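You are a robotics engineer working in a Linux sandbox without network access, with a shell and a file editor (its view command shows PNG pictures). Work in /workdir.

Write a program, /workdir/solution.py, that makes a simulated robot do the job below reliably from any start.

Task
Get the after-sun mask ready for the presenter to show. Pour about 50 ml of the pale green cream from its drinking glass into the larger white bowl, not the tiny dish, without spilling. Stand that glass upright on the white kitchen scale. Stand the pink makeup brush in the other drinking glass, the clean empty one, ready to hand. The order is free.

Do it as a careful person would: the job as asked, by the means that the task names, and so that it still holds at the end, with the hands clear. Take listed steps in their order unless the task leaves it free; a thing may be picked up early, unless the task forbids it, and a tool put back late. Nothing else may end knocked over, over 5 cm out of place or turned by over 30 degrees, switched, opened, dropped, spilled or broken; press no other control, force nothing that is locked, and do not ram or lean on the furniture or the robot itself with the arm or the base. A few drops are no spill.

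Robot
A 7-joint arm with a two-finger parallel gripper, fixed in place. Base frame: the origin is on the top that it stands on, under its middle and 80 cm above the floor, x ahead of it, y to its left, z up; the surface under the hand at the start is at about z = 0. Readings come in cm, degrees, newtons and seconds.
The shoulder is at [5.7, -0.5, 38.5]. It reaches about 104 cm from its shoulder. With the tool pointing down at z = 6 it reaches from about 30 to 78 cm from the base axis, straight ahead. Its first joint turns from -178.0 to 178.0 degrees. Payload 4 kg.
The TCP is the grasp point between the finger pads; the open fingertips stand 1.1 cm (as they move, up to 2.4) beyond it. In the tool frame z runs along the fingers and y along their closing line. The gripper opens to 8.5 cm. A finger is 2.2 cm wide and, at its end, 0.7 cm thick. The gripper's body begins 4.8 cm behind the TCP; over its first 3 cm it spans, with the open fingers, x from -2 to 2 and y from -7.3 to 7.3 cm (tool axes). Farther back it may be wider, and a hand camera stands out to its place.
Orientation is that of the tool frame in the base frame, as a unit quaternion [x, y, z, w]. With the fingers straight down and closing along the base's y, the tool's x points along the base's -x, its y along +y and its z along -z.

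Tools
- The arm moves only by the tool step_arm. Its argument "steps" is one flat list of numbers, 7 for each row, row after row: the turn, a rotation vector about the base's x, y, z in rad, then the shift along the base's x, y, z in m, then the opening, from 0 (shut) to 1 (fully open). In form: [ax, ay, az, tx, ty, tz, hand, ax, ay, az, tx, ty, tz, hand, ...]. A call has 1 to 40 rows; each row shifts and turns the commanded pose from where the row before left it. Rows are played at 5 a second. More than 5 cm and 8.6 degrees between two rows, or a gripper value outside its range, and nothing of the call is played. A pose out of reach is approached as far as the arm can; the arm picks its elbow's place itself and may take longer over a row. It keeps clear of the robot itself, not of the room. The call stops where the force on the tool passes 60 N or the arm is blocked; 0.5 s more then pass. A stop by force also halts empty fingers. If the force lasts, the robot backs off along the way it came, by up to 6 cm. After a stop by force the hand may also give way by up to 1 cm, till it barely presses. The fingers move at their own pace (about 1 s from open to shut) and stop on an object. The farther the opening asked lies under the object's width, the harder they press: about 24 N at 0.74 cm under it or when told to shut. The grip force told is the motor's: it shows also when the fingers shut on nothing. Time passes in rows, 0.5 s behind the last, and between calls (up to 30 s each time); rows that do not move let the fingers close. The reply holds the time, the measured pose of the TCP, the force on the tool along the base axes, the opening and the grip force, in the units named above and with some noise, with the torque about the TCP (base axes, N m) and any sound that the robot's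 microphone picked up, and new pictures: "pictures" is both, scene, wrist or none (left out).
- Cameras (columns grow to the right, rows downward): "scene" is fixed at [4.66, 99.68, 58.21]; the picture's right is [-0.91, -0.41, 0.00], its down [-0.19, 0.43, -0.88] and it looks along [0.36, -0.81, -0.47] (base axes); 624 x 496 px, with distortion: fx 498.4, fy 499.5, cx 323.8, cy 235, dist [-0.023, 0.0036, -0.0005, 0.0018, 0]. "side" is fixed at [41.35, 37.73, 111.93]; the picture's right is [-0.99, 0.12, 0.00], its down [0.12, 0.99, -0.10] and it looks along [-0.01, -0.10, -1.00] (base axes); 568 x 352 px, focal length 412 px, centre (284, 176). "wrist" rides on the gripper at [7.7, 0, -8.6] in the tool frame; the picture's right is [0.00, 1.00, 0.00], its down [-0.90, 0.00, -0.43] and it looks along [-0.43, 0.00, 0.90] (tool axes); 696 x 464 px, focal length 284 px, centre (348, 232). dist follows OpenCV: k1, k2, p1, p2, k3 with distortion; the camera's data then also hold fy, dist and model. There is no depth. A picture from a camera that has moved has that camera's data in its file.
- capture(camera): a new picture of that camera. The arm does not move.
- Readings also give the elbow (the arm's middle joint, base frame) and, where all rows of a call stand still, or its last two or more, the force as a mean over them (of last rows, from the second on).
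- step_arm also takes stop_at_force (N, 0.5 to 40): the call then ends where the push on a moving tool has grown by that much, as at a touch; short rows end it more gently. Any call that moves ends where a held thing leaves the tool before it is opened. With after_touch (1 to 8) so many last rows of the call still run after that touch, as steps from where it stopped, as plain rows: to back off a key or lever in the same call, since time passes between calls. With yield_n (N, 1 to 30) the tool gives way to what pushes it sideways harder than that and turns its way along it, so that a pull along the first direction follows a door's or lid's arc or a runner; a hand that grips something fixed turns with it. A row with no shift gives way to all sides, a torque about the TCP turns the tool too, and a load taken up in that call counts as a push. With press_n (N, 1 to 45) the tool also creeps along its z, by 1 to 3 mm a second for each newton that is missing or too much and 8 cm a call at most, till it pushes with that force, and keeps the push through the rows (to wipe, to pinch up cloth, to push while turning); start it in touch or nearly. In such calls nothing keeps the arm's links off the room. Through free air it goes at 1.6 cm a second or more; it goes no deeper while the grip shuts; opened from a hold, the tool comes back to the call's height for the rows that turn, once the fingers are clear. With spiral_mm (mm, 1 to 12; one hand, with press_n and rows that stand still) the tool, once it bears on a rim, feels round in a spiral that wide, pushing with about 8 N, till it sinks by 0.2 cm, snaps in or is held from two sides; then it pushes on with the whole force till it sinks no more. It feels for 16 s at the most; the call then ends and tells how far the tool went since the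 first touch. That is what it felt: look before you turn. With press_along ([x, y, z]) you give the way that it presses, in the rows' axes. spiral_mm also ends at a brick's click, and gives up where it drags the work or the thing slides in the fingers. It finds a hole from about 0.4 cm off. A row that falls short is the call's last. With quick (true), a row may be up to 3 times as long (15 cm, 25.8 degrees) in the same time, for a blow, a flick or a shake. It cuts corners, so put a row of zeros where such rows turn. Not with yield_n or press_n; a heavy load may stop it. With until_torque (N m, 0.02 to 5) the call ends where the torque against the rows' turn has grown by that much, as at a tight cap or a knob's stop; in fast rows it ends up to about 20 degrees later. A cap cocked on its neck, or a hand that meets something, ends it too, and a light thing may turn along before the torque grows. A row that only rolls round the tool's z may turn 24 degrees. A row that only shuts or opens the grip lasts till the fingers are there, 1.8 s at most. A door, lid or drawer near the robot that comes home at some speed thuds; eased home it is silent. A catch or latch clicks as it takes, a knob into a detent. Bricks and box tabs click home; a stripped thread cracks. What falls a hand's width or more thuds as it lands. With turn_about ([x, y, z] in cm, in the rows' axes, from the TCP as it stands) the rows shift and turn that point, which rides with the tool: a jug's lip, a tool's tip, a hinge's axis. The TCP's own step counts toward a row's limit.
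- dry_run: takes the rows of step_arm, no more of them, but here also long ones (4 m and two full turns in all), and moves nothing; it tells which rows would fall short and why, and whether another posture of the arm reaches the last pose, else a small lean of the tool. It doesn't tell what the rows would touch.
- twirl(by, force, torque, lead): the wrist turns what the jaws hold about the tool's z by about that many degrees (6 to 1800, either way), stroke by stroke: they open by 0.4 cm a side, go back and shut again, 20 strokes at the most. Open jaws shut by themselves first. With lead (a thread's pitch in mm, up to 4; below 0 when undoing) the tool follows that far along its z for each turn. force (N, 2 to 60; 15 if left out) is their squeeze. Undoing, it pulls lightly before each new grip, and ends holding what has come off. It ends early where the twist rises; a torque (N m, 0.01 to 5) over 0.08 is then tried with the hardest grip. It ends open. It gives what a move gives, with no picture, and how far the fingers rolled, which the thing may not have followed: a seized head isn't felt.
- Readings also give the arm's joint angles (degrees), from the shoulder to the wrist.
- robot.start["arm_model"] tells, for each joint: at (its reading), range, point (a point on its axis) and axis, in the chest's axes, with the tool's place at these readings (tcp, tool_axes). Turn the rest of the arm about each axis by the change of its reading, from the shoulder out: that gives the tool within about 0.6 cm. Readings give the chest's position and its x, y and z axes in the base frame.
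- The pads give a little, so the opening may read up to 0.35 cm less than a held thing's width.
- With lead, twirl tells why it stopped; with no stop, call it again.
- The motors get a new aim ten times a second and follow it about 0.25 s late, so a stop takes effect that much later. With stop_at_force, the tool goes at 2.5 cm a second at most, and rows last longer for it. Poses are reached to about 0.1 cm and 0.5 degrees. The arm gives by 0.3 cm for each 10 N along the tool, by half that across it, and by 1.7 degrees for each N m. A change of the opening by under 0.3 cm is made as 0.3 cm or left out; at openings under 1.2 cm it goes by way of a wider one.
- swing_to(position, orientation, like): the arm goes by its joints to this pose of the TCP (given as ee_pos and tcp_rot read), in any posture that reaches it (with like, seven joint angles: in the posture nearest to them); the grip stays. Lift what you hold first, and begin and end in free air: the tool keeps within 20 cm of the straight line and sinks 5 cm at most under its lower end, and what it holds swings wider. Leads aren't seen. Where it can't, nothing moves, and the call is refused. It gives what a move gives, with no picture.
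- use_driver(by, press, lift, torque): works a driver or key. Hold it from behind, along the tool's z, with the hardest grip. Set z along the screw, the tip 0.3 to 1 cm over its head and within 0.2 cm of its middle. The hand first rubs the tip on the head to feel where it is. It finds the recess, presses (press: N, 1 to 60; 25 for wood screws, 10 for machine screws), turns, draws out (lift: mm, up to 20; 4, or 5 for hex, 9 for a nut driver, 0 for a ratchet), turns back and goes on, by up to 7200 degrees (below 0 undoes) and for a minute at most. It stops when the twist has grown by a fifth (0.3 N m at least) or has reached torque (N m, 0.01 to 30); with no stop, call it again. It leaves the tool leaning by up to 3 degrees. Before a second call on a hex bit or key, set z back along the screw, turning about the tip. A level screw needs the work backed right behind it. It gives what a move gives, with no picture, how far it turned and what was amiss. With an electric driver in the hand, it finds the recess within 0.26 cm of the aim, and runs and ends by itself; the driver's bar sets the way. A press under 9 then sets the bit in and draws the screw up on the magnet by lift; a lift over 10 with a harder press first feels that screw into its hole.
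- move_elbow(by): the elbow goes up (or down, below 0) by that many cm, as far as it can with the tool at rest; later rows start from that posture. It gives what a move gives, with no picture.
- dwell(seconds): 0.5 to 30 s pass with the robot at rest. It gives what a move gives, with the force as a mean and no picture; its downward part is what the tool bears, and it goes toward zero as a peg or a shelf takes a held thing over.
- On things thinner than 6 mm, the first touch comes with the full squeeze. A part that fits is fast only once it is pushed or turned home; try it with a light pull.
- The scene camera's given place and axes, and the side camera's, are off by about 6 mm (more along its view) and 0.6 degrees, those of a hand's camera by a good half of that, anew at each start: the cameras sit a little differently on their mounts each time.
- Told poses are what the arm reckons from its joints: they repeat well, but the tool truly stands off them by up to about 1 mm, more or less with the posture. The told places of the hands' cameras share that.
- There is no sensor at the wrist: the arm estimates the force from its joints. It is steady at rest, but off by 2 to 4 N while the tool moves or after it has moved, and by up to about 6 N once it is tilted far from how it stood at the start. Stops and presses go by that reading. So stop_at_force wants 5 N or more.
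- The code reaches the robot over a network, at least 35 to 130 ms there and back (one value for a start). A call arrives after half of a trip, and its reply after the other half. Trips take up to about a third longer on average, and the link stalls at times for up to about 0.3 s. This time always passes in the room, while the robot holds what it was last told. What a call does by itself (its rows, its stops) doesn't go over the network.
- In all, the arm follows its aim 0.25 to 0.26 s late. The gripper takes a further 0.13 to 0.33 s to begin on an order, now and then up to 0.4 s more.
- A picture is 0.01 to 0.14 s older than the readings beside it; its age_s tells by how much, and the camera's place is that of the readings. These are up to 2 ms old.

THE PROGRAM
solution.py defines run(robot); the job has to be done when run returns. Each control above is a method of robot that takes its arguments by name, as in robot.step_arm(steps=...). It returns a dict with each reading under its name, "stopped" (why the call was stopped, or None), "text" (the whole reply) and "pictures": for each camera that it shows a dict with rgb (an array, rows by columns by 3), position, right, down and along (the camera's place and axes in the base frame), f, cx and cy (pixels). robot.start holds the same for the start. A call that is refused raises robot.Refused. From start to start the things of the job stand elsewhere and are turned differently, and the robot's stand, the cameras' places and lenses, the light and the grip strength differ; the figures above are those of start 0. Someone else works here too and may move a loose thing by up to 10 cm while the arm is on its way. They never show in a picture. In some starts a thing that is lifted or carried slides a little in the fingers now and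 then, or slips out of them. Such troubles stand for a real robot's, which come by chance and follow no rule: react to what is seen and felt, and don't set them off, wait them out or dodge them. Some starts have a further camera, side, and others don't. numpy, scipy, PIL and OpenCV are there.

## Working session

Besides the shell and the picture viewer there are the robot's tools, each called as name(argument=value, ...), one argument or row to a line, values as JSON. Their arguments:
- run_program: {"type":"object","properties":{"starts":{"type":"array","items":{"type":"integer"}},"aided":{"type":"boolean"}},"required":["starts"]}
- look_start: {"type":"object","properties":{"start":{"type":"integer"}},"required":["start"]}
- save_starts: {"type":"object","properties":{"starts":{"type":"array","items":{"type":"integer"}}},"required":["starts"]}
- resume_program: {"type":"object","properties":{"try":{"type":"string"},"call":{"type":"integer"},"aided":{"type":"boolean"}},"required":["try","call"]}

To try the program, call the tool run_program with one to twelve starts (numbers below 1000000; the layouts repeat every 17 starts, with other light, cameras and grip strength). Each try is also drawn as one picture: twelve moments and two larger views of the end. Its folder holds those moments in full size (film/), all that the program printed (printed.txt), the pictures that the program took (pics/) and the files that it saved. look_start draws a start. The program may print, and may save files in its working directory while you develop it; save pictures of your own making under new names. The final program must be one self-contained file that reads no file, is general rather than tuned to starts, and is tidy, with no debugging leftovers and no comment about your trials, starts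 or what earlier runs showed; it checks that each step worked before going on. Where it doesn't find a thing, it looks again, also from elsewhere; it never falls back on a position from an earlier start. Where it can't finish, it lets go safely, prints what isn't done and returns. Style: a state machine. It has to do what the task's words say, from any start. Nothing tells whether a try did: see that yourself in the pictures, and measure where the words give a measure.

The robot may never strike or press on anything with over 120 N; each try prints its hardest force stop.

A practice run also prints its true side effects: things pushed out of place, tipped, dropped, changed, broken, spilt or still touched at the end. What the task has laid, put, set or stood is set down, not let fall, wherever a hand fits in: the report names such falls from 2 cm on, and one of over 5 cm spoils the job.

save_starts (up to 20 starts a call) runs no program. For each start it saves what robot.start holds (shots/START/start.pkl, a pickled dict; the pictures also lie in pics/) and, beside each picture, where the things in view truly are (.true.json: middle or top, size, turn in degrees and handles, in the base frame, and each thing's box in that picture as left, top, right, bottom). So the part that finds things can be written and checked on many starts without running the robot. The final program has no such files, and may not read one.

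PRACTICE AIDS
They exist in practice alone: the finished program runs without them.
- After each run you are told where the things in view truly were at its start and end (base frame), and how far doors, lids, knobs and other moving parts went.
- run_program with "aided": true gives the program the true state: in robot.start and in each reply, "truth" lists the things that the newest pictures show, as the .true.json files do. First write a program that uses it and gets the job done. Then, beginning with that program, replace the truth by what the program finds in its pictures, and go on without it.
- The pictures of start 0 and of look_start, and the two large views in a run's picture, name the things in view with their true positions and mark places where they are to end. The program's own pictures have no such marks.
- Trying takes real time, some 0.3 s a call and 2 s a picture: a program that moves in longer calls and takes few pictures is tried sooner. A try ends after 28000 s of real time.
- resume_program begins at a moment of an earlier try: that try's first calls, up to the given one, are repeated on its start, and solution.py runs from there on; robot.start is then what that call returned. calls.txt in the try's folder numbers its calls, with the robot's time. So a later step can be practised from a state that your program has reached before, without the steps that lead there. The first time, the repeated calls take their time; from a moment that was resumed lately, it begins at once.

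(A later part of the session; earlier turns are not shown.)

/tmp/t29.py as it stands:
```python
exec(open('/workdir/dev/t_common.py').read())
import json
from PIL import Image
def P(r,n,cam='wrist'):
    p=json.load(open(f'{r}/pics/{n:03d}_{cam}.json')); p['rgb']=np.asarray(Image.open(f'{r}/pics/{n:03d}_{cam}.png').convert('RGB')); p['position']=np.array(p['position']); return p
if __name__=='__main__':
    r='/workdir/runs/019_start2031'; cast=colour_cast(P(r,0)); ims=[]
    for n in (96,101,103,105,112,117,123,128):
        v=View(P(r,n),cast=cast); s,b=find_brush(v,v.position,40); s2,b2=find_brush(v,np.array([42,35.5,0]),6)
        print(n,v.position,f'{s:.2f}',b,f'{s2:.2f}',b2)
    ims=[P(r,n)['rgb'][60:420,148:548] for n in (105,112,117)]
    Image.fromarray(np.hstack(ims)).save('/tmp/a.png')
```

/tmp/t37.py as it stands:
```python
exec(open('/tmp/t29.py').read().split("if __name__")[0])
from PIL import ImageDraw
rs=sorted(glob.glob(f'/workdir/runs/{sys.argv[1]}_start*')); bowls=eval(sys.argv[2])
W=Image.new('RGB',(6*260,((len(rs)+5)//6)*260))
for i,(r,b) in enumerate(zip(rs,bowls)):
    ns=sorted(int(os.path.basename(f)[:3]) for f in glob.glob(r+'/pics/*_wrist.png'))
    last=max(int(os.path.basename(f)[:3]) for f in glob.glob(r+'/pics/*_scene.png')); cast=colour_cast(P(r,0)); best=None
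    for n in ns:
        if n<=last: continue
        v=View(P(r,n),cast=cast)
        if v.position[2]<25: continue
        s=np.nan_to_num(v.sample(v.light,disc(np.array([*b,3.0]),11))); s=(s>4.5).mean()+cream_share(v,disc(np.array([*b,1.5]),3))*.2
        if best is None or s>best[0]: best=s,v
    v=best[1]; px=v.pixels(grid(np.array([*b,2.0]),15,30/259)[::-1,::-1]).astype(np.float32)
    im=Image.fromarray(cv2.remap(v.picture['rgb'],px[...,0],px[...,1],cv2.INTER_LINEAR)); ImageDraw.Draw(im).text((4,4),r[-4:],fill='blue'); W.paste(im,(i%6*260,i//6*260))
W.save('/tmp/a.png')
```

```bash
cd /workdir && cp dev/final_v2.py solution.py && md5sum solution.py; grep -nE "open\(|pickle|truth|start [0-9]|run [0-9]|TODO|debug" solution.py | head
```

```text
9f9578e5e3ce2f87cf323831b85db29a  solution.py
```

run_program(
  starts=[3011,3012,3013,3014,3015,3016],
)

```text
start 3011: the program ran to its end; ended at 238 s after 96 calls; force stops 0; side effects: none; picture: runs/025_start3011/film.png
truly, at the start (base frame, cm): glass of mask cream middle [43.6, 20.9, 4.6], turned -61.0 degrees; mixing bowl middle [34.9, 38.8, 3.4], turned 131.0 degrees; kitchen scale pan top [60.3, 55.7, 1.8], turned -135.0 degrees; makeup brush middle [52.0, 45.5, 1.6], turned -52.0 degrees; tumbler middle [64.0, 34.4, 4.6], turned 88.0 degrees
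truly, at the end (base frame, cm): glass of mask cream middle [60.3, 55.4, 6.4], turned -65.0 degrees; mixing bowl middle [34.9, 38.8, 3.4], turned 131.0 degrees; kitchen scale pan top [60.3, 55.7, 1.8], turned -135.0 degrees; makeup brush middle [64.5, 36.3, 8.6], turned 52.0 degrees; tumbler middle [64.0, 34.4, 4.6], turned 88.0 degrees; kitchen scale tare button middle [49.1, 59.1, 1.9], slid to -0.0 (shut 0.0, open 0.2); kitchen scale middle [59.0, 56.9, 0.9], turned -135.0 degrees; after sun lotion pump bottle pump middle [77.8, 59.4, 19.8], slid to -0.0 (shut 0.0, open 1.3); after sun lotion pump bottle middle [77.1, 58.7, 8.9], turned -135.0 degrees; pink rugby ball middle [75.1, 20.2, 5.2], turned -132.0 degrees
truly, parts that move: kitchen scale tare button slides from 0 (shut) to 2 (open) mm: -0 at the start, -0 to -0 on the way, -0 at the end; after sun lotion pump bottle pump slides from 0 (shut) to 13 (open) mm: -0 at the start, -0 to -0 on the way, -0 at the end; touchpad slides from 0 (shut) to 1 (open) mm: -0 at the start, -0 to -0 on the way, -0 at the end; ctrl key slides from 0 (shut) to 1 (open) mm: -0 at the start, -0 to -0 on the way, -0 at the end; fn key slides from 0 (shut) to 1 (open) mm: -0 at the start, -0 to -0 on the way, -0 at the end; alt key slides from 0 (shut) to 1 (open) mm: -0 at the start, -0 to -0 on the way, -0 at the end; space key slides from 0 (shut) to 1 (open) mm: -0 at the start, -0 to -0 on the way, -0 at the end
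The scale read [358, 309] g, so 49 ml are poured.

start 3012: the program ran to its end; ended at 247 s after 96 calls; force stops 0; side effects: none; picture: runs/025_start3012/film.png
truly, at the start (base frame, cm): glass of mask cream middle [34.6, 13.2, 4.6], turned -4.0 degrees; mixing bowl middle [40.9, 43.0, 3.4], turned -116.0 degrees; kitchen scale pan top [63.9, 59.2, 1.8], turned -135.0 degrees; makeup brush middle [63.8, 32.8, 1.6], turned 142.0 degrees; tumbler middle [77.0, 46.6, 4.6], turned 148.0 degrees; blue badminton racket middle [52.7, -5.4, 1.5], turned 65.0 degrees; body mask box lid middle [48.0, -30.4, 20.5], turned to -0.0 degrees (shut 0.0, open 170.0); face mask sachet middle [40.4, -11.9, 0.2]
truly, at the end (base frame, cm): glass of mask cream middle [63.7, 58.7, 6.4], turned -23.0 degrees; mixing bowl middle [40.9, 43.0, 3.4], turned -116.0 degrees; kitchen scale pan top [63.9, 59.2, 1.8], turned -135.0 degrees; makeup brush middle [78.0, 48.0, 8.7], turned 55.0 degrees; tumbler middle [77.0, 46.6, 4.6], turned 148.0 degrees; kitchen scale tare button middle [52.6, 62.6, 1.9], slid to -0.0 (shut 0.0, open 0.2); kitchen scale middle [62.6, 60.5, 0.9], turned -135.0 degrees; after sun lotion pump bottle pump middle [81.3, 62.9, 19.8], slid to -0.0 (shut 0.0, open 1.3); after sun lotion pump bottle middle [80.6, 62.2, 8.9], turned -135.0 degrees; pink rugby ball middle [78.6, 23.7, 5.2], turned -132.0 degrees
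truly, parts that move: body mask box lid turns from 0 (shut) to 170 (open) degrees: -0 at the start, -0 to -0 on the way, -0 at the end; kitchen scale tare button slides from 0 (shut) to 2 (open) mm: -0 at the start, -0 to -0 on the way, -0 at the end; after sun lotion pump bottle pump slides from 0 (shut) to 13 (open) mm: -0 at the start, -0 to -0 on the way, -0 at the end; ctrl key slides from 0 (shut) to 1 (open) mm: -0 at the start, -0 to -0 on the way, -0 at the end; touchpad slides from 0 (shut) to 1 (open) mm: -0 at the start, -0 to -0 on the way, -0 at the end; fn key slides from 0 (shut) to 1 (open) mm: -0 at the start, -0 to -0 on the way, -0 at the end; space key slides from 0 (shut) to 1 (open) mm: -0 at the start, -0 to -0 on the way, -0 at the end; alt key slides from 0 (shut) to 1 (open) mm: -0 at the start, -0 to -0 on the way, -0 at the end
The scale read [349, 300] g, so 49 ml are poured.

start 3013: the program ran to its end; ended at 293 s after 125 calls; force stops 0; side effects: none; picture: runs/025_start3013/film.png
truly, at the start (base frame, cm): glass of mask cream middle [40.8, 16.3, 4.6], turned -145.0 degrees; mixing bowl middle [24.1, 25.0, 3.4], turned 70.0 degrees; kitchen scale pan top [60.3, 55.6, 1.8], turned -135.0 degrees; makeup brush middle [44.4, 44.5, 1.6], turned 96.0 degrees; tumbler middle [64.8, 36.7, 4.6], turned 16.0 degrees
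truly, at the end (base frame, cm): glass of mask cream middle [60.4, 55.9, 6.4], turned -176.0 degrees; mixing bowl middle [24.1, 25.0, 3.4], turned 70.0 degrees; kitchen scale pan top [60.3, 55.6, 1.8], turned -135.0 degrees; makeup brush middle [66.2, 38.1, 8.5], turned 60.0 degrees; tumbler middle [64.8, 36.7, 4.6], turned 16.0 degrees; kitchen scale tare button middle [49.1, 59.1, 1.9], slid to -0.0 (shut 0.0, open 0.2); kitchen scale middle [59.0, 56.9, 0.9], turned -135.0 degrees; after sun lotion pump bottle pump middle [77.8, 59.4, 19.8], slid to -0.0 (shut 0.0, open 1.3); after sun lotion pump bottle middle [77.1, 58.7, 8.9], turned -135.0 degrees; pink rugby ball middle [75.1, 20.2, 5.2], turned -132.0 degrees
truly, parts that move: kitchen scale tare button slides from 0 (shut) to 2 (open) mm: -0 at the start, -0 to -0 on the way, -0 at the end; after sun lotion pump bottle pump slides from 0 (shut) to 13 (open) mm: -0 at the start, -0 to -0 on the way, -0 at the end; body mask box lid turns from 0 (shut) to 170 (open) degrees: -0 at the start, -0 to -0 on the way, -0 at the end; touchpad slides from 0 (shut) to 1 (open) mm: -0 at the start, -0 to -0 on the way, -0 at the end; ctrl key slides from 0 (shut) to 1 (open) mm: -0 at the start, -0 to -0 on the way, -0 at the end; fn key slides from 0 (shut) to 1 (open) mm: -0 at the start, -0 to -0 on the way, -0 at the end; alt key slides from 0 (shut) to 1 (open) mm: -0 at the start, -0 to -0 on the way, -0 at the end; shift key slides from 0 (shut) to 1 (open) mm: -0 at the start, -0 to -0 on the way, -0 at the end
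TAKE_BRUSH: the brush isn't where it was
STAND_BRUSH: the clean glass doesn't show under the brush
The scale read [356, 306] g, so 50 ml are poured.

start 3014: the program ran to its end; ended at 340 s after 134 calls; force stops 0; side effects: none; picture: runs/025_start3014/film.png
truly, at the start (base frame, cm): glass of mask cream middle [39.5, 23.1, 4.6], turned -32.0 degrees; mixing bowl middle [29.1, 35.4, 3.4], turned 25.0 degrees; kitchen scale pan top [56.8, 59.2, 1.8], turned -135.0 degrees; makeup brush middle [48.9, 42.9, 1.6], turned 116.0 degrees; tumbler middle [66.6, 36.6, 4.6], turned -129.0 degrees; pink rugby ball middle [71.5, 23.7, 5.2], turned -132.0 degrees
truly, at the end (base frame, cm): glass of mask cream middle [56.9, 59.6, 6.4], turned -59.0 degrees; mixing bowl middle [29.1, 35.4, 3.4], turned 25.0 degrees; kitchen scale pan top [56.8, 59.2, 1.8], turned -135.0 degrees; makeup brush middle [67.7, 38.0, 8.6], turned 51.0 degrees; tumbler middle [66.6, 36.6, 4.6], turned -129.0 degrees; kitchen scale tare button middle [45.5, 62.7, 1.9], slid to -0.0 (shut 0.0, open 0.2); kitchen scale middle [55.5, 60.5, 0.9], turned -135.0 degrees; after sun lotion pump bottle pump middle [74.2, 62.9, 19.8], slid to -0.0 (shut 0.0, open 1.3); after sun lotion pump bottle middle [73.5, 62.2, 8.9], turned -135.0 degrees; pink rugby ball middle [71.5, 23.7, 5.2], turned -132.0 degrees
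truly, parts that move: kitchen scale tare button slides from 0 (shut) to 2 (open) mm: -0 at the start, -0 to -0 on the way, -0 at the end; after sun lotion pump bottle pump slides from 0 (shut) to 13 (open) mm: -0 at the start, -0 to -0 on the way, -0 at the end; touchpad slides from 0 (shut) to 1 (open) mm: -0 at the start, -0 to -0 on the way, -0 at the end; fn key slides from 0 (shut) to 1 (open) mm: -0 at the start, -0 to -0 on the way, -0 at the end; ctrl key slides from 0 (shut) to 1 (open) mm: -0 at the start, -0 to -0 on the way, -0 at the end; alt key slides from 0 (shut) to 1 (open) mm: -0 at the start, -0 to -0 on the way, -0 at the end; space key slides from 0 (shut) to 1 (open) mm: -0 at the start, -0 to -0 on the way, -0 at the end; shift key slides from 0 (shut) to 1 (open) mm: -0 at the start, -0 to -0 on the way, -0 at the end
The scale read [344, 319, 295] g, so 49 ml are poured.

start 3015: the program ran to its end; ended at 245 s after 96 calls; force stops 0; side effects: none; picture: runs/025_start3015/film.png
truly, at the start (base frame, cm): glass of mask cream middle [30.2, 10.4, 4.6], turned -34.0 degrees; mixing bowl middle [27.8, 27.5, 3.4], turned -42.0 degrees; kitchen scale pan top [53.2, 48.6, 1.8], turned -135.0 degrees; makeup brush middle [38.0, 35.6, 1.6], turned 140.0 degrees; tumbler middle [65.7, 31.6, 4.6], turned 12.0 degrees; kitchen scale tare button middle [42.0, 52.0, 1.9], slid to -0.0 (shut 0.0, open 0.2); kitchen scale middle [52.0, 49.9, 0.9], turned -135.0 degrees
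truly, at the end (base frame, cm): glass of mask cream middle [53.2, 48.8, 6.4], turned -52.0 degrees; mixing bowl middle [27.8, 27.5, 3.4], turned -42.0 degrees; kitchen scale pan top [53.2, 48.6, 1.8], turned -135.0 degrees; makeup brush middle [67.3, 32.6, 8.6], turned 49.0 degrees; tumbler middle [65.7, 31.6, 4.6], turned 12.0 degrees; after sun lotion pump bottle pump middle [70.7, 52.3, 19.8], slid to -0.0 (shut 0.0, open 1.3); kitchen scale tare button middle [42.0, 52.0, 1.9], slid to -0.0 (shut 0.0, open 0.2); kitchen scale middle [52.0, 49.9, 0.9], turned -135.0 degrees; after sun lotion pump bottle middle [70.0, 51.6, 8.9], turned -135.0 degrees; pink rugby ball middle [68.0, 13.1, 5.2], turned -132.0 degrees
truly, parts that move: kitchen scale tare button slides from 0 (shut) to 2 (open) mm: -0 at the start, -0 to -0 on the way, -0 at the end; after sun lotion pump bottle pump slides from 0 (shut) to 13 (open) mm: -0 at the start, -0 to -0 on the way, -0 at the end; body mask box lid turns from 0 (shut) to 170 (open) degrees: -0 at the start, -0 to -0 on the way, -0 at the end; ctrl key slides from 0 (shut) to 1 (open) mm: -0 at the start, -0 to -0 on the way, -0 at the end; touchpad slides from 0 (shut) to 1 (open) mm: -0 at the start, -0 to -0 on the way, -0 at the end; fn key slides from 0 (shut) to 1 (open) mm: -0 at the start, -0 to -0 on the way, -0 at the end; alt key slides from 0 (shut) to 1 (open) mm: -0 at the start, -0 to -0 on the way, -0 at the end; shift key slides from 0 (shut) to 1 (open) mm: -0 at the start, -0 to -0 on the way, -0 at the end
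The scale read [354, 305] g, so 49 ml are poured.

start 3016: the program ran to its end; ended at 259 s after 102 calls; force stops 0; side effects: none; picture: runs/025_start3016/film.png
truly, at the start (base frame, cm): glass of mask cream middle [26.4, 11.7, 4.6], turned -108.0 degrees; mixing bowl middle [39.0, 25.6, 3.4], turned -71.0 degrees; kitchen scale pan top [56.8, 52.1, 1.8], turned -135.0 degrees; makeup brush middle [50.5, 38.5, 1.6], turned 150.0 degrees; tumbler middle [65.5, 31.5, 4.6], turned 179.0 degrees
truly, at the end (base frame, cm): glass of mask cream middle [56.7, 51.9, 6.4], turned -135.0 degrees; mixing bowl middle [39.0, 25.6, 3.4], turned -71.0 degrees; kitchen scale pan top [56.8, 52.1, 1.8], turned -135.0 degrees; makeup brush middle [66.6, 32.9, 8.6], turned 50.0 degrees; tumbler middle [65.5, 31.5, 4.6], turned 179.0 degrees; kitchen scale tare button middle [45.5, 55.6, 1.9], slid to -0.0 (shut 0.0, open 0.2); kitchen scale middle [55.5, 53.4, 0.9], turned -135.0 degrees; after sun lotion pump bottle pump middle [74.2, 55.9, 19.8], slid to -0.0 (shut 0.0, open 1.3); after sun lotion pump bottle middle [73.5, 55.2, 8.9], turned -135.0 degrees; pink rugby ball middle [71.5, 16.7, 5.2], turned -132.0 degrees
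truly, parts that move: kitchen scale tare button slides from 0 (shut) to 2 (open) mm: -0 at the start, -0 to -0 on the way, -0 at the end; after sun lotion pump bottle pump slides from 0 (shut) to 13 (open) mm: -0 at the start, -0 to -0 on the way, -0 at the end; body mask box lid turns from 0 (shut) to 170 (open) degrees: -0 at the start, -0 to -0 on the way, -0 at the end; touchpad slides from 0 (shut) to 1 (open) mm: -0 at the start, -0 to -0 on the way, -0 at the end; ctrl key slides from 0 (shut) to 1 (open) mm: -0 at the start, -0 to -0 on the way, -0 at the end; fn key slides from 0 (shut) to 1 (open) mm: -0 at the start, -0 to -0 on the way, -0 at the end; alt key slides from 0 (shut) to 1 (open) mm: -0 at the start, -0 to -0 on the way, -0 at the end; shift key slides from 0 (shut) to 1 (open) mm: -0 at the start, -0 to -0 on the way, -0 at the end
The scale read [357, 306] g, so 51 ml are poured.
```

```bash
cd /workdir; python3 /tmp/t37.py 025 "[(34.9,38.8),(40.9,43),(24.1,25),(29.1,35.4),(27.8,27.5),(39,25.6)]"; python3 - <<'E'
from PIL import Image
import glob
W=Image.new('RGB',(1560,260+230)); W.paste(Image.open('/tmp/a.png'),(0,0))
for i,r in enumerate(sorted(glob.glob('/workdir/runs/025_start*'))):
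    W.paste(Image.open(sorted(glob.glob(r+'/pics/*_wrist.png'))[-1]).convert('RGB').crop((240,60,696,464)).resize((260,230),Image.LANCZOS),(i*260,260))
W.save('/tmp/a.png')
E
md5sum solution.py dev/final_v2.py
```

```text
9f9578e5e3ce2f87cf323831b85db29a  solution.py
9f9578e5e3ce2f87cf323831b85db29a  dev/final_v2.py
```

View /tmp/a.png

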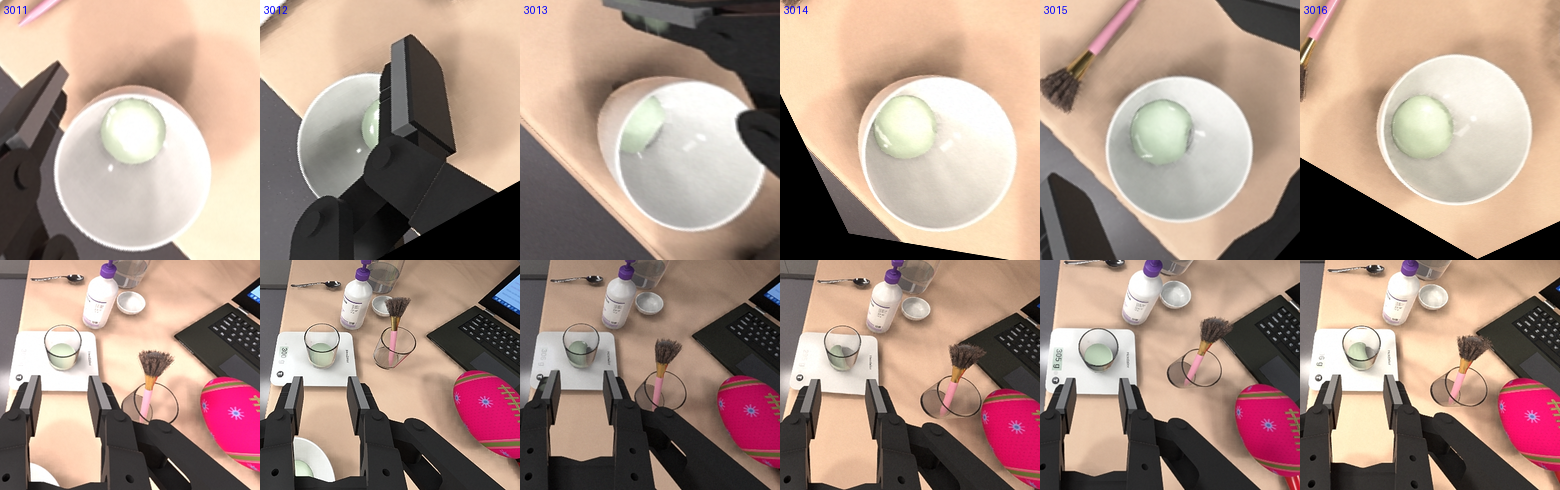

